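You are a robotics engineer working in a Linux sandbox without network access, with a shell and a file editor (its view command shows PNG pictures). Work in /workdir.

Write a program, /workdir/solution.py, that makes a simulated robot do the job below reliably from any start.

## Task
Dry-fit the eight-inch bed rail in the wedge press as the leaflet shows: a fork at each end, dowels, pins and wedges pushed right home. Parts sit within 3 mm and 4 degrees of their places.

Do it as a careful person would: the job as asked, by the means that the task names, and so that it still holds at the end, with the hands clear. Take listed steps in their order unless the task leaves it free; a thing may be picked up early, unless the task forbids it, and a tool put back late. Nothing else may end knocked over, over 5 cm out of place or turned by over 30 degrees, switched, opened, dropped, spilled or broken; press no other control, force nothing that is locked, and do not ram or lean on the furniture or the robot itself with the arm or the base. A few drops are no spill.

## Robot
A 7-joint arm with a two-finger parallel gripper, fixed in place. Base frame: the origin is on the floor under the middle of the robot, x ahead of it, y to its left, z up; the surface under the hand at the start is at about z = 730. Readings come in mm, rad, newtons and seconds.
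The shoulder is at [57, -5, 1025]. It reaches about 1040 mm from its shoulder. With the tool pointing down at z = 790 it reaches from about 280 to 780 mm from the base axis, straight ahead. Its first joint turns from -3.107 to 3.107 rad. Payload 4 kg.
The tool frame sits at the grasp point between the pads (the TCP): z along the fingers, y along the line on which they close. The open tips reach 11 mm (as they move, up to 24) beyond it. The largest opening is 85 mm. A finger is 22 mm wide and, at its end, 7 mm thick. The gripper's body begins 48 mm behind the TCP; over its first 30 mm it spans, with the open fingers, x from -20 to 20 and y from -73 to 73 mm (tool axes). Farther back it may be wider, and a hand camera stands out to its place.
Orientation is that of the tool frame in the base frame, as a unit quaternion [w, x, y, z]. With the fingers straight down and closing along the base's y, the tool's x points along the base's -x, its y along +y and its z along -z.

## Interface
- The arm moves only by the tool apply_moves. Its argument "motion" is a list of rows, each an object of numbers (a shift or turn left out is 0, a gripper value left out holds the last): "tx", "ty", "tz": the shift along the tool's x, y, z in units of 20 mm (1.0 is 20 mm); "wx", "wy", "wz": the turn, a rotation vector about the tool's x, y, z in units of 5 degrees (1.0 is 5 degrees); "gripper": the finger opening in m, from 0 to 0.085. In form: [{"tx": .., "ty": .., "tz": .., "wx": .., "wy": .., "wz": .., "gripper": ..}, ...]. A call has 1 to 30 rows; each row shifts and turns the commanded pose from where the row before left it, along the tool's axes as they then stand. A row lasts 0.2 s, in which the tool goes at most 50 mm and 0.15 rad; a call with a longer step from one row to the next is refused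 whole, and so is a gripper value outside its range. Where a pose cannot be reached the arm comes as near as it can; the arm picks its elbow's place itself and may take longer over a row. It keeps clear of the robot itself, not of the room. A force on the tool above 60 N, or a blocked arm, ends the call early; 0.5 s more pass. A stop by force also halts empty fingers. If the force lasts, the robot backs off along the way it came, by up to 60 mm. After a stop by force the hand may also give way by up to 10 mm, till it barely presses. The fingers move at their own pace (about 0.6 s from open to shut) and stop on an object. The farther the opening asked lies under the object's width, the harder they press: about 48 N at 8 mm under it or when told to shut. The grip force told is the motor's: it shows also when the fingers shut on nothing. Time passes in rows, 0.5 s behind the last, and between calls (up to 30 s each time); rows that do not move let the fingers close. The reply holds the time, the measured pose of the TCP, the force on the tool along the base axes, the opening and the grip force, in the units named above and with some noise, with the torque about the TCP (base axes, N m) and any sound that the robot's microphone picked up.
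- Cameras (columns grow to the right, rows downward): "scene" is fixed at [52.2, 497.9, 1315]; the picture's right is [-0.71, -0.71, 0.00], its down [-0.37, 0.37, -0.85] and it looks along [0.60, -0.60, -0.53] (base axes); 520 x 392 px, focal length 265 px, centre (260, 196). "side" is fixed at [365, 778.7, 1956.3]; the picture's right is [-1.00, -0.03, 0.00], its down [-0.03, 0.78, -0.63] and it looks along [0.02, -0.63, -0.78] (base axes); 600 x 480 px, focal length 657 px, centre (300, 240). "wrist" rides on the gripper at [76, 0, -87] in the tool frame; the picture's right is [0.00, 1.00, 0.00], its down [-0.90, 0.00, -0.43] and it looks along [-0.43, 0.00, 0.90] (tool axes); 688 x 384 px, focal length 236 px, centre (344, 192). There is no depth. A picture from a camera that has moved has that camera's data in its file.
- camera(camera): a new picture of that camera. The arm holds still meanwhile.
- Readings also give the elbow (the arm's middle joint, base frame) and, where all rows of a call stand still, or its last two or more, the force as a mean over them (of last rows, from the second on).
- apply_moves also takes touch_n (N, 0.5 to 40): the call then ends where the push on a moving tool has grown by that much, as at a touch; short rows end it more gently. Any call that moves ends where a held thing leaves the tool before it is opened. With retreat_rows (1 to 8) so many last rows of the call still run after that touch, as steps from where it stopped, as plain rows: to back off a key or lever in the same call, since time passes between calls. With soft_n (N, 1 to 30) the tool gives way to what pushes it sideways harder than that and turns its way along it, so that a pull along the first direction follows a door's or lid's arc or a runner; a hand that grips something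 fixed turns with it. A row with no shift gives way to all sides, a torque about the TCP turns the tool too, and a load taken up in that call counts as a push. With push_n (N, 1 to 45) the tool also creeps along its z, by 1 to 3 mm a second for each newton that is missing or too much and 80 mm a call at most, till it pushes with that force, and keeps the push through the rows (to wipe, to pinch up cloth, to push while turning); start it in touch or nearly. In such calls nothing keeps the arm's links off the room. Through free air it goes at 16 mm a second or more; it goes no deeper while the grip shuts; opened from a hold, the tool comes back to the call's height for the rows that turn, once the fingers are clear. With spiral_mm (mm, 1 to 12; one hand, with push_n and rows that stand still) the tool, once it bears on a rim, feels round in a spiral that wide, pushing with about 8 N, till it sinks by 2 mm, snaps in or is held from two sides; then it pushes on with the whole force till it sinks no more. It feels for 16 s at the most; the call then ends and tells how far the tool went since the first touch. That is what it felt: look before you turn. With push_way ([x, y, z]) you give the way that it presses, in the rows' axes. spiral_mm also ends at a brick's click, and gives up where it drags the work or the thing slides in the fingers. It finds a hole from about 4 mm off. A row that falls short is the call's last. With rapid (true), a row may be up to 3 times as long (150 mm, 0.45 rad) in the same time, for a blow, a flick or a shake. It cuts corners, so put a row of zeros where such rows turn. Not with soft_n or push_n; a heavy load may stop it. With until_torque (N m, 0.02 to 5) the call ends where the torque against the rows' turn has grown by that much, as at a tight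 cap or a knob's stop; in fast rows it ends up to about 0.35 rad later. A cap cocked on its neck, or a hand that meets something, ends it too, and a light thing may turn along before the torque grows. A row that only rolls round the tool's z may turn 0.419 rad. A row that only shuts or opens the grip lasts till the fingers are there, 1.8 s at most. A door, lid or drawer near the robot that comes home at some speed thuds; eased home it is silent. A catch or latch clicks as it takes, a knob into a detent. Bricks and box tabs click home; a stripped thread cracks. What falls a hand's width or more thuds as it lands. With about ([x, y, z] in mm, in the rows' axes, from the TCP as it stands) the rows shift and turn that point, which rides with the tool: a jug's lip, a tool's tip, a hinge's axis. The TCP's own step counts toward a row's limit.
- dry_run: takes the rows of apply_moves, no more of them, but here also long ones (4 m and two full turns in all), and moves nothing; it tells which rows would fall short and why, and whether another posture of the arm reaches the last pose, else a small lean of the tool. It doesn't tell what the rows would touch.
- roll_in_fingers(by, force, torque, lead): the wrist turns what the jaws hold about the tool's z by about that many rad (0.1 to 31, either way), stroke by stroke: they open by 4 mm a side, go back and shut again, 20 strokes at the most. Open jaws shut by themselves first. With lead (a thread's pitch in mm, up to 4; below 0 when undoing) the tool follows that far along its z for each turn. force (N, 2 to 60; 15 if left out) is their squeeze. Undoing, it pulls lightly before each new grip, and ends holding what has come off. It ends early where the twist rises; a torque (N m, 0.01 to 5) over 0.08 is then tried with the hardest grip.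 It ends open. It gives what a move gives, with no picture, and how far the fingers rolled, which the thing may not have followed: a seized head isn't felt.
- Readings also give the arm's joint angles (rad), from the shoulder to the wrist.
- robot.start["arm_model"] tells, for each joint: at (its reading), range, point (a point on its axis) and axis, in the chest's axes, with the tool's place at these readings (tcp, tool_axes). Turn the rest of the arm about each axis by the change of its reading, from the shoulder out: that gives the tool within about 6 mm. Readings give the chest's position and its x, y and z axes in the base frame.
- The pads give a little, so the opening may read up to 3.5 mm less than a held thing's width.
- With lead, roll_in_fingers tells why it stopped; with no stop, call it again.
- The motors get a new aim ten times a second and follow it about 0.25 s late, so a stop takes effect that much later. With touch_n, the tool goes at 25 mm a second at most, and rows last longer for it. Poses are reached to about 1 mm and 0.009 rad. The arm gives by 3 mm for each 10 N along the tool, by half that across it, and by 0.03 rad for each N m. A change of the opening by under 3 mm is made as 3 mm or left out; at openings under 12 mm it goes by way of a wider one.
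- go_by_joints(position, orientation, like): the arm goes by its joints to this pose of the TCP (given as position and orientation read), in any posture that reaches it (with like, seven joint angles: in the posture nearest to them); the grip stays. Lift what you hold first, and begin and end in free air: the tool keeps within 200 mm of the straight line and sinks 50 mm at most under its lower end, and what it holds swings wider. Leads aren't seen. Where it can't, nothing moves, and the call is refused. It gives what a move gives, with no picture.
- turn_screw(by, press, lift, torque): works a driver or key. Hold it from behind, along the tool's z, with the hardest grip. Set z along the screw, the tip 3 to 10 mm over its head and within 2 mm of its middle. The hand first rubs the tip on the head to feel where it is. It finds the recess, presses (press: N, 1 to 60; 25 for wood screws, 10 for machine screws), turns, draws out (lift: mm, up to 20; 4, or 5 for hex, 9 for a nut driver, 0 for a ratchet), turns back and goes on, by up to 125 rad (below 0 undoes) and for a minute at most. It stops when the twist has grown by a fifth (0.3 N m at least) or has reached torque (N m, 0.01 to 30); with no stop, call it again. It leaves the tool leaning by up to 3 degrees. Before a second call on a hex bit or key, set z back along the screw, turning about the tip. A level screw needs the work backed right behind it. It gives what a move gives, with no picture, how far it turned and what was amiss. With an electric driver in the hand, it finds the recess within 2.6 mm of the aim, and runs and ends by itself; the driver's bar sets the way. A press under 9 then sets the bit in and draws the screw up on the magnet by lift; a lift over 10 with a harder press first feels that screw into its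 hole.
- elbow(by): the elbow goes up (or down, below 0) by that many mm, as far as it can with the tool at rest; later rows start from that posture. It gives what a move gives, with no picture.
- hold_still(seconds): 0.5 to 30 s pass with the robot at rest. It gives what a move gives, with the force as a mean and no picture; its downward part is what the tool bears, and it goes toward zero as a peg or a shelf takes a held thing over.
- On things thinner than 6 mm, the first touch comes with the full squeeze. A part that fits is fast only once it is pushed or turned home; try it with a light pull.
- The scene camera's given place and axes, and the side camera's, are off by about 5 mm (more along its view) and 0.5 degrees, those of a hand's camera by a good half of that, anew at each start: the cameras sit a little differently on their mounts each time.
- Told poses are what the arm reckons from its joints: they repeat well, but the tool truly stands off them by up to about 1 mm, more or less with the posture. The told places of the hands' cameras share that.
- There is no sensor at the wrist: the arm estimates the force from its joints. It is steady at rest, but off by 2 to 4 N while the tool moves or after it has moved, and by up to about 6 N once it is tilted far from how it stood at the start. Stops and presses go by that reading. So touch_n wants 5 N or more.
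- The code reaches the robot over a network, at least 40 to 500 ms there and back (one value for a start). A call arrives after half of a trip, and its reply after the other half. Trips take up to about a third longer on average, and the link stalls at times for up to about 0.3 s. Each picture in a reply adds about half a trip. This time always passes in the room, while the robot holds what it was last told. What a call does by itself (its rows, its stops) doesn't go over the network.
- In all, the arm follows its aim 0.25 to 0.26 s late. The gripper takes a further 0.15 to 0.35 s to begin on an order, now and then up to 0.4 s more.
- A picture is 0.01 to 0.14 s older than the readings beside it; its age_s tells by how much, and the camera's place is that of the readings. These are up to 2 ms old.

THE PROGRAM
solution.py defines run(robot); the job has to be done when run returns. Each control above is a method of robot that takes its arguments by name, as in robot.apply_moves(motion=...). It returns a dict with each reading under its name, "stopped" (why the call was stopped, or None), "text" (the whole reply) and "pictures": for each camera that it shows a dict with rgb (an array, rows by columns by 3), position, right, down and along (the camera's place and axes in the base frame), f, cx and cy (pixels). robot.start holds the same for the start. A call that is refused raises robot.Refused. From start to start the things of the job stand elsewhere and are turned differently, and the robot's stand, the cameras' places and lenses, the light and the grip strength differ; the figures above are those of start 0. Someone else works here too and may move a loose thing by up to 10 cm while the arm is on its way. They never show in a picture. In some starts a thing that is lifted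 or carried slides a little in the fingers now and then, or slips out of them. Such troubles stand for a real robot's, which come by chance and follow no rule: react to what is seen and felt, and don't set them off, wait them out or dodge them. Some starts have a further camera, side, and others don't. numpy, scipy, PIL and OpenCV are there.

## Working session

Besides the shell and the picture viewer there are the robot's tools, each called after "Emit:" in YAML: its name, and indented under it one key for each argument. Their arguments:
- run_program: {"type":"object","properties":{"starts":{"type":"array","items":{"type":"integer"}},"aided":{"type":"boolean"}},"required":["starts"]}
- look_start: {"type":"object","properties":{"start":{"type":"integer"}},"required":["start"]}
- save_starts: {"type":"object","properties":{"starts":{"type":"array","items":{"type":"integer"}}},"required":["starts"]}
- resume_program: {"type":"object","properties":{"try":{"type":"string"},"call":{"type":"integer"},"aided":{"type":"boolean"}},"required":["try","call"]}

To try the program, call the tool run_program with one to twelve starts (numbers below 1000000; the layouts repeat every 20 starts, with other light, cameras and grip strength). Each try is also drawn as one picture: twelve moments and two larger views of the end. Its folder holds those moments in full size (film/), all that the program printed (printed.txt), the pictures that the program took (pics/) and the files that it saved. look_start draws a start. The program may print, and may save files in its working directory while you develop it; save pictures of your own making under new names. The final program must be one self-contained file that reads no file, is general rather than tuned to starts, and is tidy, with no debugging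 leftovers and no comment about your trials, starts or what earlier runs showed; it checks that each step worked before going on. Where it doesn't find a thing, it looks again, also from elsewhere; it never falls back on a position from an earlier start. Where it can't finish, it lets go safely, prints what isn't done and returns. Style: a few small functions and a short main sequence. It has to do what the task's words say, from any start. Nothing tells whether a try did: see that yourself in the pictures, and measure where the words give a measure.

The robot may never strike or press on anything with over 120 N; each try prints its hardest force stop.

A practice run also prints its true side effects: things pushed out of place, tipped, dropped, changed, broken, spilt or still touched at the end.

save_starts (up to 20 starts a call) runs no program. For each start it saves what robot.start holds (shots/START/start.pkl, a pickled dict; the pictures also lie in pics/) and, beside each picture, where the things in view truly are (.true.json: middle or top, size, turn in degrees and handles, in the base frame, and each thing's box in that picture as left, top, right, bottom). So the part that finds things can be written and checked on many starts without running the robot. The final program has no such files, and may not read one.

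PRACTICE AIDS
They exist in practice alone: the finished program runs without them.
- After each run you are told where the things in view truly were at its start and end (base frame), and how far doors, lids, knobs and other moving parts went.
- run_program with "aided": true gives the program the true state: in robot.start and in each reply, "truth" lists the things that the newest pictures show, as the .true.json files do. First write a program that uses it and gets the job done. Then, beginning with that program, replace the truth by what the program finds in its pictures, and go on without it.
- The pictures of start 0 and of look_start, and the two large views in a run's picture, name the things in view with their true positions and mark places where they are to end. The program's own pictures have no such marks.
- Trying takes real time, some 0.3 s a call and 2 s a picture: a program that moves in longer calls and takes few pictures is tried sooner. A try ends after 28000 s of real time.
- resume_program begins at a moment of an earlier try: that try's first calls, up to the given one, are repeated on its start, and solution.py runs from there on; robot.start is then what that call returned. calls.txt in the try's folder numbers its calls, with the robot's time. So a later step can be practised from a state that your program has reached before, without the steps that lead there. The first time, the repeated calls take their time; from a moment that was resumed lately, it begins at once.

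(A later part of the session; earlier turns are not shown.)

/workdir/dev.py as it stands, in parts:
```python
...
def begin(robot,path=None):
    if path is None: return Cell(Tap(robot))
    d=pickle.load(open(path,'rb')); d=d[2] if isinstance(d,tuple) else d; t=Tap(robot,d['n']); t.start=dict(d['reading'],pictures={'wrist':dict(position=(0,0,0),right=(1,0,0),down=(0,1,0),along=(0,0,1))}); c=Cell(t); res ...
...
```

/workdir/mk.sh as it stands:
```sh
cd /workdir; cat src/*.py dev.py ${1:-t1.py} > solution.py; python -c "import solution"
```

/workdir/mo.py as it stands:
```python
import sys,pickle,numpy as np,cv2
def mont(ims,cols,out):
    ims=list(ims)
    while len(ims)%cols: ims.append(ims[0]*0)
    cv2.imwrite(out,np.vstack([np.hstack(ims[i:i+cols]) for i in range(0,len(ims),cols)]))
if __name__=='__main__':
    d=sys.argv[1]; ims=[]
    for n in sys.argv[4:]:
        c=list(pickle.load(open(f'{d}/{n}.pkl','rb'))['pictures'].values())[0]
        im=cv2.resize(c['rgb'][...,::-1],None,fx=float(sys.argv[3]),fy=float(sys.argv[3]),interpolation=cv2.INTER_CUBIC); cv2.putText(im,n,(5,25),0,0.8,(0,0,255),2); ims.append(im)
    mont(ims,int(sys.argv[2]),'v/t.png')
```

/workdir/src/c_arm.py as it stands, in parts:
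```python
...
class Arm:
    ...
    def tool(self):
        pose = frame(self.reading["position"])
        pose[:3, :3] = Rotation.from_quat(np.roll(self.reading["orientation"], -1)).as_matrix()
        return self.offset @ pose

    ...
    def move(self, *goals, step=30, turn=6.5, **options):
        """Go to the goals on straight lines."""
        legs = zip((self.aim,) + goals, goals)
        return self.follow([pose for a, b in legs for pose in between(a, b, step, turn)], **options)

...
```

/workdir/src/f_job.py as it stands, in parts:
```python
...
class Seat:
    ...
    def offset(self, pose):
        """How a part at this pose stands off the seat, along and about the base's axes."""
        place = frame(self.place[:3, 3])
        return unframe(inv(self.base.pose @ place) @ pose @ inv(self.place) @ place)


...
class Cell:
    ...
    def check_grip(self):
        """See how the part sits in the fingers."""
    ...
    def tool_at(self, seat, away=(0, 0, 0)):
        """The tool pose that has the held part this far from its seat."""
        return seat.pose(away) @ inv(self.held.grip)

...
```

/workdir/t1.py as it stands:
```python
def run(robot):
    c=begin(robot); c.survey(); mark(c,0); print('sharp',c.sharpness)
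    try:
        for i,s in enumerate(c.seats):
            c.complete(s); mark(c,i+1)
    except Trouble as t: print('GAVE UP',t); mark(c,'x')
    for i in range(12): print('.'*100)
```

Emit:
resume_program:
  try: "022_start21"
  call: 293

```text
start 21: the program ran to its end; ended at 510 s after 11 calls; force stops 2, the hardest at 60 N; side effects: rp narrow is still touched; picture: runs/024_start21/film.png
truly, at the start (base frame, mm): wide cherry board middle [595.0, -35.0, 805.0], turned -45.0 degrees; narrow cherry board middle [550.0, -210.0, 765.0], turned -94.0 degrees; shouldered batten middle [288.0, -117.0, 741.0], turned 54.0 degrees; walnut fork middle [40.0, -556.0, 782.0], turned -158.0 degrees; steel pin middle [143.0, -487.0, 755.0], turned -135.0 degrees; red wedge middle [347.0, -179.0, 740.0], turned 53.0 degrees; walnut fork middle [108.0, -610.0, 782.0], turned -133.0 degrees; steel pin middle [105.0, -524.0, 755.0], turned -135.0 degrees; red wedge middle [266.0, -278.0, 740.0], turned 47.0 degrees; fluted dowel middle [37.0, -385.0, 756.0], turned -135.0 degrees; fluted dowel middle [6.0, -416.0, 756.0], turned -135.0 degrees; fluted dowel middle [-25.0, -447.0, 756.0], turned -135.0 degrees; fluted dowel middle [68.0, -416.0, 756.0], turned -135.0 degrees; fluted dowel middle [37.0, -447.0, 756.0], turned -135.0 degrees; fluted dowel middle [6.0, -478.0, 756.0], turned -135.0 degrees
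truly, at the end (base frame, mm): wide cherry board middle [356.0, -305.0, 815.0], turned -135.0 degrees; narrow cherry board middle [317.0, -251.0, 1167.0], turned 45.0 degrees; shouldered batten middle [288.0, -117.0, 741.0], turned 54.0 degrees; walnut fork middle [40.0, -556.0, 782.0], turned -158.0 degrees; steel pin middle [143.0, -487.0, 755.0], turned -135.0 degrees; red wedge middle [347.0, -179.0, 740.0], turned 53.0 degrees; walnut fork middle [108.0, -610.0, 782.0], turned -133.0 degrees; steel pin middle [105.0, -524.0, 755.0], turned -135.0 degrees; red wedge middle [266.0, -278.0, 740.0], turned 47.0 degrees; fluted dowel middle [271.0, -390.0, 881.0], turned 15.0 degrees; fluted dowel middle [305.0, -356.0, 881.0], turned -15.0 degrees; fluted dowel middle [339.0, -322.0, 881.0], turned -164.0 degrees; fluted dowel middle [441.0, -220.0, 881.0], turned -136.0 degrees; fluted dowel middle [407.0, -254.0, 881.0], turned -165.0 degrees; fluted dowel middle [373.0, -288.0, 881.0], turned 15.0 degrees
] [ 279. -186. 1332.] 14 [ 0.53 -0.27  0.41 -0.    0.05  0.02] time_s: 491.4
  TEXT 296 joints allow a turn about the tool's z of: [5.061, -1.396] | stops so far: 2, the hardest at 60 N [-0.78  0.39  0.01  1.25 -0.52  1.61  1.78]
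[ -26.  470. 1123.   56.   30.] 494.1 [-0.78  0.39  0.01  1.25 -0.52  1.61  1.78] [ 170. -117. 1414.] 5 [-0.29 -0.01 -0.55  0.05 -0.1   0.12] time_s: 494.1
  TEXT 297 joints allow a turn about the tool's z of: [3.84, -2.094] | stops so far: 2, the hardest at 60 N [-0.7  -0.02  0.1   1.76 -0.39  1.02  0.83]
[ -32.  434. 1123.   -6.   30.] 496.9 [-0.7  -0.02  0.1   1.76 -0.39  1.02  0.83] [  51.    0. 1446.] 6 [ 0.35 -1.08 -0.55  0.11 -0.06  0.22] time_s: 496.9
  TEXT 298 joints allow a turn about the tool's z of: [2.094, -4.014] | stops so far: 2, the hardest at 60 N [-0.73 -0.09 -0.29  1.83  0.38  1.03 -0.88]
[ -38.  397. 1123.  -67.   30.] 499.6 [-0.73 -0.09 -0.29  1.83  0.38  1.03 -0.88] [  27.   22. 1444.] 8 [ 0.3  -0.4   0.29  0.33  0.28 -0.06] time_s: 499.6
  TEXT 299 joints allow a turn about the tool's z of: [1.047, -5.411] | stops so far: 2, the hardest at 60 N [-0.63  0.18 -0.31  1.55  0.54  1.62 -1.97]
[ -45.  362. 1123. -129.   30.] 502.3 [-0.63  0.18 -0.31  1.55  0.54  1.62 -1.97] [ 115.  -47. 1439.] 25 [-0.75  0.45 -1.24  0.03 -0.04  0.23] time_s: 502.3
  TEXT 300 joints allow a turn about the tool's z of: [0.873, -5.934] | stops so far: 2, the hardest at 60 N [-0.62  0.33 -0.3   1.84  0.58  1.29 -2.28]
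[ -46.  358.  983. -135.   30.] 504.6 [-0.62  0.33 -0.3   1.84  0.58  1.29 -2.28] [ 165.  -82. 1424.] 36 [-0.28  0.23 -0.36 -0.02 -0.11  0.26] time_s: 504.6
elbow 505.6 [-0.62  0.33 -0.3   1.84  0.58  1.29 -2.28] [ 165.  -82. 1424.] 37 [-0.19  0.16 -0.65 -0.02 -0.11  0.26] time_s: 505.6
  TEXT 302 joints allow a turn about the tool's z of: [1.396, -4.712] | stops so far: 2, the hardest at 60 N [-0.94  0.13 -0.16  1.22  0.02  1.79 -1.57]
        miss [-0.04 -0.48 -0.92  0.12  0.04 -0.12]
up 507.9 [-0.94  0.13 -0.16  1.22  0.02  1.79 -1.57] [  87.  -46. 1442.] 13 [-0.03 -0.31 -0.6   0.08  0.03 -0.08] time_s: 507.9
joints 509.4 [-0.84  0.12 -0.05  1.23  0.01  1.78 -1.56] [  91.  -42. 1442.] 7 [ 0.11 -0.03  0.1   0.08  0.03 -0.08] time_s: 509.4
  TEXT 304 joints allow a turn about the tool's z of: [1.571, -4.712] | stops so far: 2, the hardest at 60 N [-0.84  0.12 -0.05  1.27  0.01  1.75 -1.56]
after 510.2 [-0.84  0.12 -0.05  1.27  0.01  1.75 -1.56] [  89.  -40. 1443.] 7 [-0.1   0.33 -0.4   0.23 -0.03 -0.08] time_s: 510.2
```

```bash
cd /workdir; grep -v TEXT runs/024*/printed.txt | sed 's/  */ /g'
```

```text
start 484.4 [-1.09 1.21 -1.1 1.18 0.5 1.35 1.71] [ 235. -351. 1178.] 197 [-0.33 0.19 -0.19 -0. 0.05 0.02] time_s: 484.4
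elbow 487.6 [-0.68 0.94 -0.05 1.2 -0.41 1.33 2.32] [ 321. -219. 1272.] 16 [ 0.48 0.53 0.05 -0. 0.05 0.02] time_s: 487.6
[ -23. 528. 1018. 86. 30.] 491.4 [-0.69 0.75 -0.06 0.96 -0.4 1.71 2.15] [ 279. -186. 1332.] 14 [ 0.53 -0.27 0.41 -0. 0.05 0.02] time_s: 491.4
[ -26. 470. 1123. 56. 30.] 494.1 [-0.78 0.39 0.01 1.25 -0.52 1.61 1.78] [ 170. -117. 1414.] 5 [-0.29 -0.01 -0.55 0.05 -0.1 0.12] time_s: 494.1
[ -32. 434. 1123. -6. 30.] 496.9 [-0.7 -0.02 0.1 1.76 -0.39 1.02 0.83] [ 51. 0. 1446.] 6 [ 0.35 -1.08 -0.55 0.11 -0.06 0.22] time_s: 496.9
[ -38. 397. 1123. -67. 30.] 499.6 [-0.73 -0.09 -0.29 1.83 0.38 1.03 -0.88] [ 27. 22. 1444.] 8 [ 0.3 -0.4 0.29 0.33 0.28 -0.06] time_s: 499.6
[ -45. 362. 1123. -129. 30.] 502.3 [-0.63 0.18 -0.31 1.55 0.54 1.62 -1.97] [ 115. -47. 1439.] 25 [-0.75 0.45 -1.24 0.03 -0.04 0.23] time_s: 502.3
[ -46. 358. 983. -135. 30.] 504.6 [-0.62 0.33 -0.3 1.84 0.58 1.29 -2.28] [ 165. -82. 1424.] 36 [-0.28 0.23 -0.36 -0.02 -0.11 0.26] time_s: 504.6
elbow 505.6 [-0.62 0.33 -0.3 1.84 0.58 1.29 -2.28] [ 165. -82. 1424.] 37 [-0.19 0.16 -0.65 -0.02 -0.11 0.26] time_s: 505.6
 miss [-0.04 -0.48 -0.92 0.12 0.04 -0.12]
up 507.9 [-0.94 0.13 -0.16 1.22 0.02 1.79 -1.57] [ 87. -46. 1442.] 13 [-0.03 -0.31 -0.6 0.08 0.03 -0.08] time_s: 507.9
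joints 509.4 [-0.84 0.12 -0.05 1.23 0.01 1.78 -1.56] [ 91. -42. 1442.] 7 [ 0.11 -0.03 0.1 0.08 0.03 -0.08] time_s: 509.4
after 510.2 [-0.84 0.12 -0.05 1.27 0.01 1.75 -1.56] [ 89. -40. 1443.] 7 [-0.1 0.33 -0.4 0.23 -0.03 -0.08] time_s: 510.2
```

```bash
cd /workdir; cat > t2.py <<'E'
def run(robot):
    c=begin(robot,'/workdir/runs/022_start34/look_0041.pkl'); a=c.arm; seat=c.seats[0]; c.check_grip()
    for z in (44,41,39,37,35,33,30,27):
        a.move(c.tool_at(seat,(0,0,z)),step=1.5,touch_n=8)
        t=[t for t in a.robot.camera(camera='wrist')['truth'] if 'wide' in t['name']][0]
        print(z,seat.offset(a.tool@c.held.grip),a.force,np.array(a.reading['wrist_torque']),t['centre'],t['yaw'],t['tilt'],t['foot_top_z'],np.array(a.reading['joint angles']))
    c.check_grip()
E
sh mk.sh t2.py; python sh.py 022_start34 2.4 2 130,0,560,290 41 55
```

```text
(no output)
```

Emit:
resume_program:
  try: "022_start34"
  call: 41
  aided: true

```text
start 34: the program ran to its end; ended at 117 s after 18 calls; force stops 0; side effects: rp wide is still touched; picture: runs/025_start34/film.png
truly, at the start (base frame, mm): wide cherry board middle [395.0, 346.0, 805.0], turned 0.0 degrees; narrow cherry board middle [395.0, 274.0, 773.0], turned 0.0 degrees; shouldered batten middle [255.0, -39.0, 741.0], turned -90.0 degrees; walnut fork middle [355.0, -417.0, 782.0], turned -69.0 degrees; steel pin middle [395.0, -294.0, 755.0], turned -90.0 degrees; red wedge middle [315.0, 76.0, 740.0], turned 80.0 degrees; walnut fork middle [444.0, -406.0, 782.0], turned -78.0 degrees; steel pin middle [395.0, -347.0, 755.0], turned -90.0 degrees; red wedge middle [314.0, -55.0, 740.0], turned 81.0 degrees; fluted dowel middle [248.0, -296.0, 756.0], turned -90.0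 degrees; fluted dowel middle [248.0, -340.0, 756.0], turned -90.0 degrees; fluted dowel middle [248.0, -384.0, 756.0], turned -90.0 degrees; fluted dowel middle [292.0, -296.0, 756.0], turned -90.0 degrees; fluted dowel middle [292.0, -340.0, 756.0], turned -90.0 degrees; fluted dowel middle [292.0, -384.0, 756.0], turned -90.0 degrees
truly, at the end (base frame, mm): wide cherry board middle [417.0, -16.0, 841.0], turned -90.0 degrees; narrow cherry board middle [395.0, 274.0, 773.0], turned 0.0 degrees; shouldered batten middle [255.0, -39.0, 741.0], turned -90.0 degrees; walnut fork middle [355.0, -417.0, 782.0], turned -69.0 degrees; steel pin middle [395.0, -294.0, 755.0], turned -90.0 degrees; red wedge middle [315.0, 76.0, 740.0], turned 80.0 degrees; walnut fork middle [444.0, -406.0, 782.0], turned -78.0 degrees; steel pin middle [395.0, -347.0, 755.0], turned -90.0 degrees; red wedge middle [314.0, -55.0, 740.0], turned 81.0 degrees; fluted dowel middle [248.0, -296.0, 756.0], turned -90.0 degrees; fluted dowel middle [248.0, -340.0, 756.0], turned -90.0 degrees; fluted dowel middle [248.0, -384.0, 756.0], turned -90.0 degrees; fluted dowel middle [292.0, -296.0, 756.0], turned -90.0 degrees; fluted dowel middle [292.0, -340.0, 756.0], turned -90.0 degrees; fluted dowel middle [292.0, -384.0, 756.0], turned -90.0 degrees
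        reg [ 0.23  0.28 -0.24 -0.    0.   -0.  ]
   true held 42 wide board [-0.93 -1.44 -0.27] tilt 1
   grip 42 wide board 0.88 870 [-0.01 -0.    0.05  0.   -0.01 -0.02] free 0.88 [-0.1  -0.    0.07  0.   -0.16 -0.01] 19.7
44 [-0.13  0.45 44.09  0.37  0.23 -0.2 ] [ 0.4 -1.  -4. ] [-0.07  0.05  0.19] [416.0, -16.0, 858.0] -90.0 0 [791.0, 926.0] [ 0.09  0.29  0.17  1.99 -0.06  0.87 -1.46]
41 [-0.05  0.82 41.29  0.45  0.15 -0.2 ] [ 0.3 -0.7 -3.1] [0.02 0.   0.18] [416.0, -16.0, 856.0] -90.0 0 [788.0, 923.0] [ 0.09  0.29  0.17  2.   -0.06  0.86 -1.46]
39 [-0.15  0.82 38.99  0.45  0.15 -0.2 ] [ 0.  -1.  -3.3] [ 0.13 -0.04  0.37] [417.0, -16.0, 853.0] -90.0 0 [786.0, 921.0] [ 0.09  0.3   0.17  2.   -0.06  0.86 -1.46]
37 [ 0.12  0.34 37.59  0.37  0.07 -0.2 ] [-0.2 -0.5 -3.2] [ 0.08 -0.07  0.33] [417.0, -16.0, 852.0] -90.0 0 [784.0, 919.0] [ 0.09  0.3   0.17  2.   -0.06  0.85 -1.46]
35 [-0.15  0.21 34.89  0.45  0.15 -0.2 ] [ 0.5 -1.  -2.8] [ 0.04 -0.05  0.1 ] [417.0, -16.0, 849.0] -90.0 0 [782.0, 917.0] [ 0.09  0.3   0.17  2.01 -0.07  0.84 -1.46]
33 [-0.02  0.14 33.79  0.37 -0.09 -0.2 ] [ 0.9  0.5 -2.3] [0.17 0.07 0.19] [417.0, -16.0, 848.0] -90.0 0 [781.0, 915.0] [ 0.09  0.3   0.17  2.01 -0.07  0.84 -1.45]
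30 [ 0.14 -0.16 29.49  0.37  0.07 -0.2 ] [ 0.6 -0.9 -2.7] [0.11 0.05 0.28] [417.0, -16.0, 844.0] -90.0 0 [776.0, 911.0] [ 0.09  0.31  0.17  2.02 -0.07  0.83 -1.46]
27 [-0.24  0.21 26.89  0.45  0.15 -0.2 ] [ 0.3 -0.2 -2.9] [-0.08  0.1   0.21] [417.0, -16.0, 841.0] -90.0 0 [773.0, 909.0] [ 0.09  0.32  0.17  2.02 -0.07  0.82 -1.46]
        reg [ 0.16  0.17 -0.27 -0.    0.   -0.  ]
   true held 59 wide board [-0.2  -1.19  0.2 ] tilt 0
   grip 59 wide board 0.93 870 [-0.   -0.02  0.01 -0.   -0.01 -0.07] free 0.93 [-0.06 -0.02  0.01 -0.   -0.12 -0.07] 19.7
```

View /workdir/v/t.png

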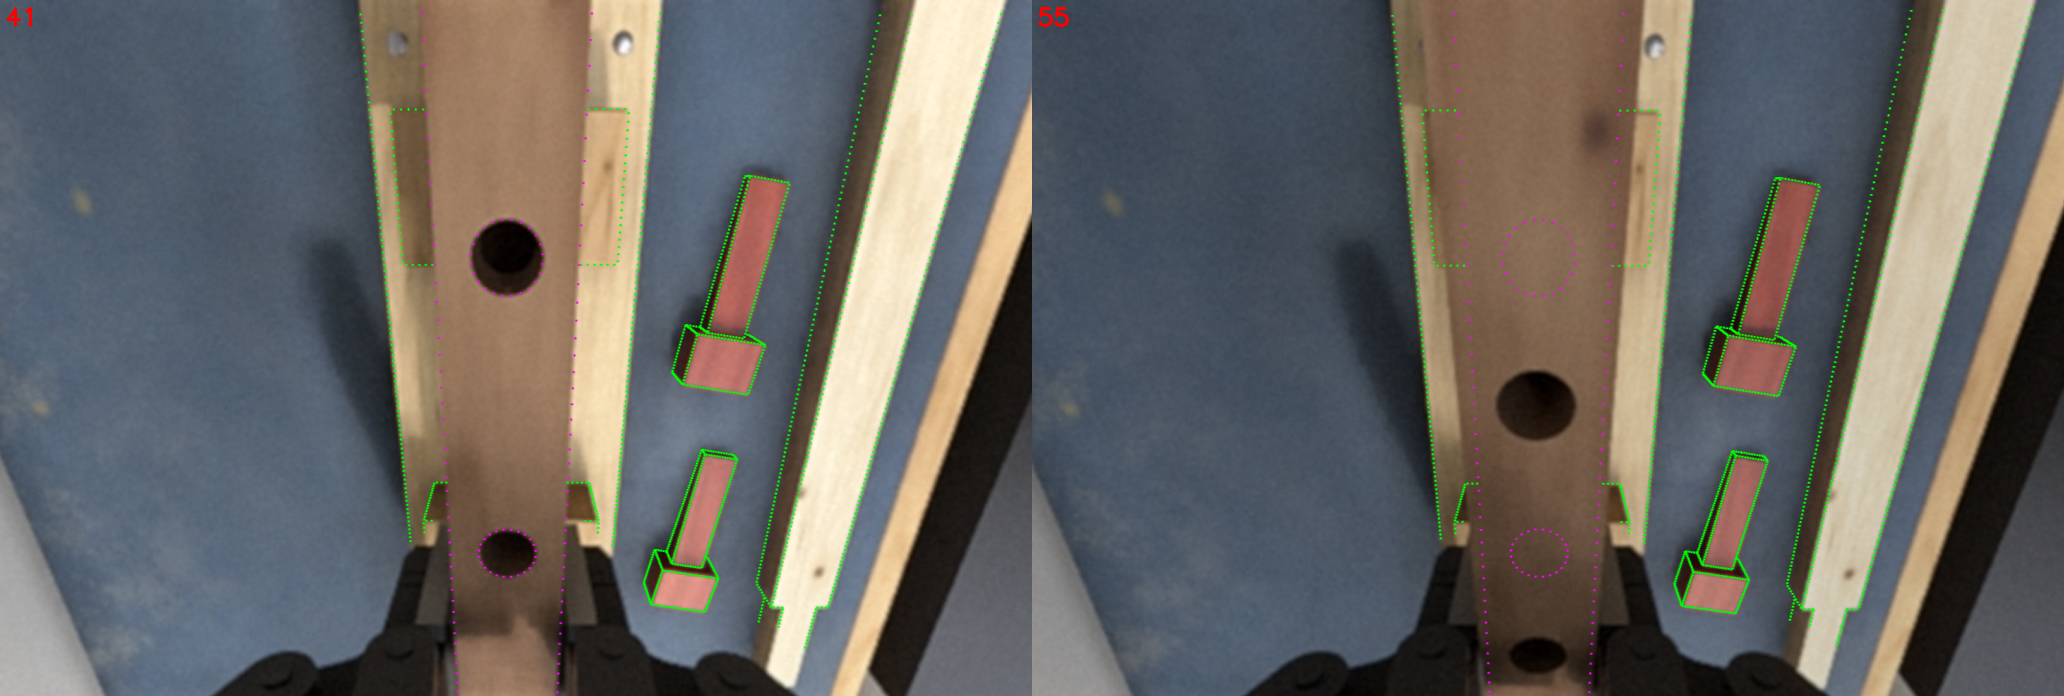

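```bash
cd /workdir; ls; wc -l src/*.py dev.py t1.py t2.py; cat src/a_geometry.py src/b_parts.py
```

```text
DV.npy
DV1.6.npy
DV2.2.npy
G.json
G1.6.json
G2.2.json
a.txt
b.txt
base.py
col.pkl
dev.py
fit1.py
fit2.py
fitted.pkl
geo.py
jh.py
lg.sh
m1.py
mk.sh
mo.py
mont.py
o1.py
o10.py
o11.py
o12.py
o13.py
o14.py
o15.py
o16.py
o17.py
o18.py
o2.py
o3.py
o4.py
o5.py
o6.py
o7.py
o8.py
o9.py
off.py
pics
rect.py
runs
sh.py
shots
solution.py
src
start0
t1.py
t2.py
v
vis0.py
  176 src/a_geometry.py
  121 src/b_parts.py
  119 src/c_arm.py
  197 src/d_vision.py
  102 src/e_plan.py
  338 src/f_job.py
   54 dev.py
    7 t1.py
    7 t2.py
 1121 total
"""Dry-fit the eight-inch bed rail in the wedge press.

Every part has a small solid model. The models are found in the hand camera's
pictures by colour and fitted to their edges, on the bench and in the fingers.
Lengths are in mm, angles in degrees, and poses are 4 x 4 matrices.
"""
import collections
import copy
import functools
import itertools

import cv2
import numpy as np
from numpy.linalg import inv, norm
from scipy.spatial.transform import Rotation

BENCH_Z = 730.0
BOTH = (1, -1)
FAR = 30.0


class Trouble(Exception):
    """A step did not work."""


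# ---------------------------------------------------------------- geometry

def frame(place=(0, 0, 0), turn=(0, 0, 0)):
    """The pose with this position and this rotation vector."""
    pose = np.eye(4)
    pose[:3, :3] = Rotation.from_rotvec(np.radians(turn)).as_matrix()
    pose[:3, 3] = place
    return pose


def shift(x=0, y=0, z=0):
    return frame((x, y, z))


def spin(x=0, y=0, z=0):
    return frame(turn=(x, y, z))


def unframe(pose):
    """Position and rotation vector of a pose, as six numbers."""
    return np.r_[pose[:3, 3], np.degrees(Rotation.from_matrix(pose[:3, :3]).as_rotvec())]


def tool_pose(place, yaw, tilt=0, lean=0):
    """Fingers down with the camera on the side of yaw, then tipped toward that side by tilt."""
    return frame(place, (0, 0, yaw)) @ spin(x=180) @ spin(lean, tilt)


def apply(pose, points):
    return np.asarray(points, float) @ pose[:3, :3].T + pose[:3, 3]


def unit(vectors):
    return vectors / (norm(vectors, axis=-1, keepdims=True) + 1e-12)


def wrap(angle):
    return (angle + 180) % 360 - 180


class Solid:
    """A convex body between two matching rings of corners."""

    def __init__(self, ring_a, ring_b, round_sides=False):
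        a, b = np.array(ring_a, float), np.array(ring_b, float)
        n, after = len(a), np.roll(np.arange(len(a)), -1)
        self.corners = np.vstack([a, b])
        ends = [np.cross(r[n // 3] - r[0], r[2 * n // 3] - r[0]) for r in (a, b)]
        normals = unit(np.vstack([np.cross(b[after] - a, b - a[after]), ends]))
        anchors = np.vstack([a, a[0], b[0]])
        normals *= np.sign(np.sum(normals * (anchors - self.corners.mean(0)), 1))[:, None]
        self.planes = np.c_[normals, -np.sum(normals * anchors, 1)]
        self.edges = [edge for i, j in enumerate(after) for edge in (
            (a[i], a[j], normals[i], normals[n], True),
            (b[i], b[j], normals[i], normals[n + 1], True),
            (a[i], b[i], normals[i], normals[i - 1 if i else n - 1], not round_sides))]

    def heights(self, points):
        """How far each point lies outside each face."""
        return points @ self.planes[:, :3].T + self.planes[:, 3]

    def hides(self, points, eye):
        near, far = self.heights(points) + 0.15, self.heights(eye) + 0.15
        cut = near / (near - far + 1e-12)
        enter = np.where(near > 0, np.where(far < 0, cut, 2), 0).max(1)
        return enter < np.where((near < 0) & (far > 0), cut, 1).min(1)


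def slab(outline, x):
    """The solid with this outline in y and z, between two values of x."""
    return Solid(*[[(end, y, z) for y, z in outline] for end in x])


def box(x, y, z):
    return slab([(y[0], z[0]), (y[1], z[0]), (y[1], z[1]), (y[0], z[1])], x)


def circle(centre, axis, radius, n=24):
    axis = unit(np.array(axis, float))
    u = unit(np.cross(axis, (0, 1, 0) if abs(axis[1]) < 0.9 else (1, 0, 0)))
    angles = np.arange(n) * 2 * np.pi / n
    return centre + radius * (np.outer(np.cos(angles), u) + np.outer(np.sin(angles), np.cross(axis, u)))


def rod(start, end, radius, end_radius=None):
    axis = np.subtract(end, start)
    return Solid(circle(start, axis, radius), circle(end, axis, end_radius or radius), True)


class Shape:
    """Solids and hole mouths, with points along the edges that a camera can see."""

    def __init__(self, solids, holes=(), spacing=2.5, painted=None):
        self.solids, self.painted = solids, painted or self
        self.corners = np.vstack([solid.corners for solid in solids])
        self.middle = (self.corners.min(0) + self.corners.max(0)) / 2
        self.radius = norm(self.corners - self.middle, axis=1).max()
        edges = [edge for solid in solids for edge in solid.edges]
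        for centre, normal, radius in holes:
            rim = circle(centre, normal, radius)
            edges += [(p, q, normal, normal, True) for p, q in zip(rim, np.roll(rim, 1, 0))]
        rows = []
        for p, q, face_a, face_b, sharp in edges:
            n = max(1, round(norm(q - p) / spacing))
            rows += [np.r_[p + (q - p) * (i + 0.5) / n, unit(q - p), face_a, face_b, sharp, norm(q - p) / n]
                     for i in range(n)]
        rows = np.array(rows)
        filled = sum(self.distance(rows[:, :3] + 0.3 * (a * rows[:, 6:9] + b * rows[:, 9:12])) < -0.01
                     for a, b in ((1, -1), (-1, 1), (1, 1)))
        rows = rows[filled % 2 == 0]
        self.points, self.tangents, self.faces_a, self.faces_b = np.hsplit(rows[:, :12], 4)
        self.sharp, self.lengths = rows[:, 12] > 0, rows[:, 13]
        self.skin = self.points[np.unique(np.round(self.points / 7), axis=0, return_index=True)[1]]

    def distance(self, points):
        """A lower bound of the points' distance from the shape, below 0 inside it."""
        return np.min([solid.heights(points).max(1) for solid in self.solids], 0)

    def hides(self, points, eye):
        """Which of the points lie behind the shape for this eye."""
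        near = norm(np.cross(unit(points - eye), self.middle - eye), axis=1) < self.radius
        if near.any():
            near[near] = np.any([solid.hides(points[near], eye) for solid in self.solids], 0)
        return near


def finger_reach(opening):
    """How far the finger tips stand beyond the TCP."""
    return np.interp(opening, (0, 10, 20, 32, 46, 60, 72, 85), (23.8, 24, 23.8, 23.1, 21.4, 18.7, 15.6, 11))


@functools.cache
def gripper_shape(opening):
    """The gripper's body and fingers, in the tool frame."""
    half, tip = opening / 2, finger_reach(opening)
    knuckle = np.interp(opening, (0, 46), (66, 76)), np.interp(opening, (0, 46, 85), (-62, -78, -95))
    solids = [box((-20, 20), (-42, 42), (-100, -49))]
    for s in BOTH:
        solids += [
            box((-11.3, 11.3), (s * half, s * (half + 7.5)), (tip - 38, tip)),
            slab([(s * (half + y), tip - z) for y, z in ((7, 2), (13, 8), (17, 40), (7, 40))], (-9, 9)),
            slab([(s * (half + 1), tip - 43), (s * (half + 5), tip - 38), (s * (half + 33), tip - 43),
                  (s * knuckle[0], knuckle[1]), (s * 8, -80)], (-17, 17))]
    return Shape(solids, spacing=6)


WRIST_SHAPE = Shape(
    [rod((0, 0, -92), (0, 0, -300), 40), box((-54, -25), (-18, 18), (-127, -80)),
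     box((40, 86), (-48, 48), (-168, -136)),
     Solid(*[[(x, y, z) for x, z in ((60, -98), (91, -82), (103, -106), (72, -124))] for y in (-17, 17)])],
    spacing=6)

# ---------------------------------------------------------------- the parts
# Frames have z up and x along the press. The press's y points to the robot.

POST_X, POST_INNER, POST_OUTER, POST_FRONT, POST_TOP = 173.1, 158.2, 188.0, 30.2, 295.0
BASE_TOP, BLOCK_TOP, PIN_Z, FORK_X = 18.0, 55.5, 273.6, 128.0
WIDE, NARROW, FORK_SLOT, FORK_HEIGHT, BATTEN_HEIGHT = 133.0, 70.0, 90.0, 104.0, 22.0
DOWEL_HOLES = (-120, 120, -72, 72, -24, 24)

PRESS = Shape(
    [box((-200, 200), (-55, 55), (0, BASE_TOP))]
    + [box((a * 55.4, a * 104.7), (b * 10.5, b * 39.8), (BASE_TOP, BLOCK_TOP)) for a in BOTH for b in BOTH]
    + [box((a * POST_INNER, a * POST_OUTER), (b * 10.3, b * POST_FRONT), (BASE_TOP, POST_TOP))
       for a in BOTH for b in BOTH]
    + [box((a * 151.8, a * POST_OUTER), (-10.3, 10.3), (BASE_TOP, 57)) for a in BOTH],
    [((a * POST_X, b * y, PIN_Z), (0, b * side, 0), 5.4)
     for a in BOTH for b in BOTH for y, side in ((POST_FRONT, 1), (10.3, -1))])
WIDE_BOARD = Shape([box((-150, 150), (-9.8, 9.8), (0, WIDE))], [((x, 0, WIDE), (0, 0, 1), 4.95) for x in DOWEL_HOLES])
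NARROW_BOARD = Shape([box((-150, 150), (-9.7, 9.7), (0, NARROW))])
BATTEN = Shape([box((-156.8, 156.8), (-16, 16), (0, BATTEN_HEIGHT))]
               + [box((a * 156.8, a * 218), (-9.4, 9.4), (0, BATTEN_HEIGHT)) for a in BOTH])
FORK = Shape([box((-14.7, 14.7), (-23, 23), (FORK_SLOT, FORK_HEIGHT))]
             + [box((-14.7, 14.7), (b * 10.6, b * 23), (0, FORK_SLOT)) for b in BOTH], spacing=1.5)
WEDGE = Shape([box((0, 24), (-16, 16), (0, 20)),
               Solid(*[[(-66.3, y, 0), (0, y, 0), (0, y, 12), (-66.3, y, 6)] for y in (-8.8, 8.8)])], spacing=1.5)
KNOB = Shape([rod((0, 0, 0), (22.3, 0, 0), 10.7)])
PIN = Shape(KNOB.solids + [rod((0, 0, 0), (-69, 0, 0), 4.9), rod((-69, 0, 0), (-72.5, 0, 0), 4.9, 3)],
            spacing=1.5, painted=KNOB)
DOWEL = Shape([rod((0, 0, 3), (0, 0, 41), 4.65), rod((0, 0, 3), (0, 0, 0.2), 4.65, 3.2),
               rod((0, 0, 41), (0, 0, 43.8), 4.65, 3.2)], spacing=1.5)
DOWEL_BLOCK = Shape([box((-60, 60), (-38, 38), (0, 18))])
PIN_CRADLE = Shape([box((-45, 45), (-24, 24), (0, 26))])
DOWEL_SEATS = [(x, y, 4) for x in (44, 0, -44) for y in (22, -22)]
LEAFLET = Shape([slab([(0, 1), (-152, 264), (-153, 263.4), (-1, 0.4)], (-212, 212))], spacing=6)
BENCH_AND_WALL = Shape([box((-900, 700), (-275, 235), (-40, 0)), box((-900, 700), (-400, -280), (-40, 900))], spacing=999)
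RACK = Shape([box((259, 391), (y - 15, y + 15), (0, 38)) for y in (-78, 122)], spacing=6)
ROBOT_COLUMN = Shape([rod((60, 0, 600), (60, 0, 1120), 60)], spacing=25)

# A tone is log(red / green), log(green / blue) and log(green). A colour runs from a shaded to a lit tone.
MAT_TONE = (-0.25, -0.32, -2.21)
PINE = (0.58, 0.86, -2.8), (0.28, 0.52, -0.4)
BEECH = (0.40, 0.68, -2.2), (0.23, 0.42, -0.4)
CHERRY = (0.85, 0.77, -3.1), (0.38, 0.47, -0.4)
MAPLE = (0.16, 0.31, -1.2), (0.10, 0.27, 0.0)
WALNUT = (0.77, 0.50, -4.7), (0.69, 0.49, -2.6)
BLUE = (-1.0, -1.07, -3.1), (-0.65, -0.81, -1.4)
RED = (1.55, 0.33, -3.1), (1.0, 0.20, -1.4)


class Thing:
    """A part or a fixture. While it is held, grip is its pose in the tool frame."""

    def __init__(self, name, shape, colour=None, rests=(np.eye(4),), pose=None):
        self.name, self.shape, self.colour, self.rests = name, shape, colour, rests
        self.pose, self.grip, self.hides_others = pose, None, True

    def pose_at(self, tool):
        return self.pose if self.grip is None else tool @ self.grip

    def put(self, pose):
        """Set the grip of a held thing, else the pose."""
        self.pose, self.grip = (pose, None) if self.grip is None else (self.pose, pose)

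    @property
    def centre(self):
        return apply(self.pose, self.shape.middle)

    def distance(self, points):
        """A lower bound of the nearest point's distance from the thing, up to FAR."""
        local, corners = apply(inv(self.pose), points), self.shape.corners
        near = local[np.all((local > corners.min(0) - FAR) & (local < corners.max(0) + FAR), 1)]
        return min(FAR, self.shape.distance(near).min()) if len(near) else FAR

    @property
    def pivot(self):
        """The frame that small moves of the thing are told in: at its middle, or between the pads."""
        return frame(self.shape.middle) if self.grip is None else inv(self.grip) @ shift(z=14)

    def gap(self, other):
        if norm(self.centre - other.centre) > self.shape.radius + other.shape.radius + FAR:
            return FAR
        return min(a.distance(apply(b.pose, b.shape.skin)) for a, b in ((self, other), (other, self)))


Hold = collections.namedtuple("Hold", "penalty tool width opening")


CROSSWISE = (90, -90, 72, -72, 108, -108)


def holds(pinch, width, bite, yaws=(0, 180)):
    """Holds that close on this point of a part, with the finger tips going bite beyond it. The best come first."""
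    return sorted((Hold(abs(tilt) / 2 + (14 - play) + (yaw % 90 > 0) * 6,
                        tool_pose(pinch, yaw, tilt) @ shift(z=bite - finger_reach(width)), width, width + play)
                   for tilt in (-30, -25, -20, -10, 0, 10, 20, 25, 30) for yaw in yaws for play in (14, 7) if play > 7 or yaw % 90 == 0),
                  key=lambda hold: hold.penalty)


class Part(Thing):
    """A loose thing. Its turns leave its shape the same, and its spare holds serve only to move it."""

    def __init__(self, name, shape, colour, holds, spare_holds=(), rests=(np.eye(4),), turns=(np.eye(4), spin(z=180))):
        super().__init__(name, shape, colour, rests)
        self.holds, self.spare_holds, self.turns = holds, list(spare_holds), turns
        self.hold, self.fitted = None, False
        self.back = {"wedge": (25, 0, 20), "pin": (23.2, 0, 10.7)}.get(name, (0, 0, shape.corners[:, 2].max()))


def make_parts():
    """The loose things by their kind."""
    rolls = [spin(x=angle) for angle in (0, 15, -15)]
    spins = [spin(z=angle) for angle in range(0, 360, 30)]
    return {
        "wide board": [Part("wide board", WIDE_BOARD, CHERRY, holds((0, 0, WIDE - 17), 20, 17), (), [shift(z=4)])],
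        "narrow board": [Part("narrow board", NARROW_BOARD, CHERRY, holds((0, 0, NARROW - 17), 20, 17), (), [shift(z=4)])],
        "batten": [Part("batten", BATTEN, MAPLE, holds((0, 0, 15), 32, 9))],
        "fork": [Part("fork", FORK, WALNUT, holds((0, 0, 90), 46, 13), holds((0, 0, 94), 30, 10, CROSSWISE[:2])) for _ in BOTH],
        "wedge": [Part("wedge", WEDGE, RED, holds((15, 0, 13), 32, 7), holds((12, 0, 16), 24, 2.5, CROSSWISE), turns=[np.eye(4)])
                  for _ in BOTH],
        "pin": [Part("pin", PIN, BLUE, holds((14, 0, 0), 22, 10), (), [shift(z=25)], rolls) for _ in BOTH],
        "dowel": [Part("dowel", DOWEL, BEECH, holds((0, 0, 36), 10, 7), (), [shift(z=4)], spins) for _ in DOWEL_HOLES]}
```

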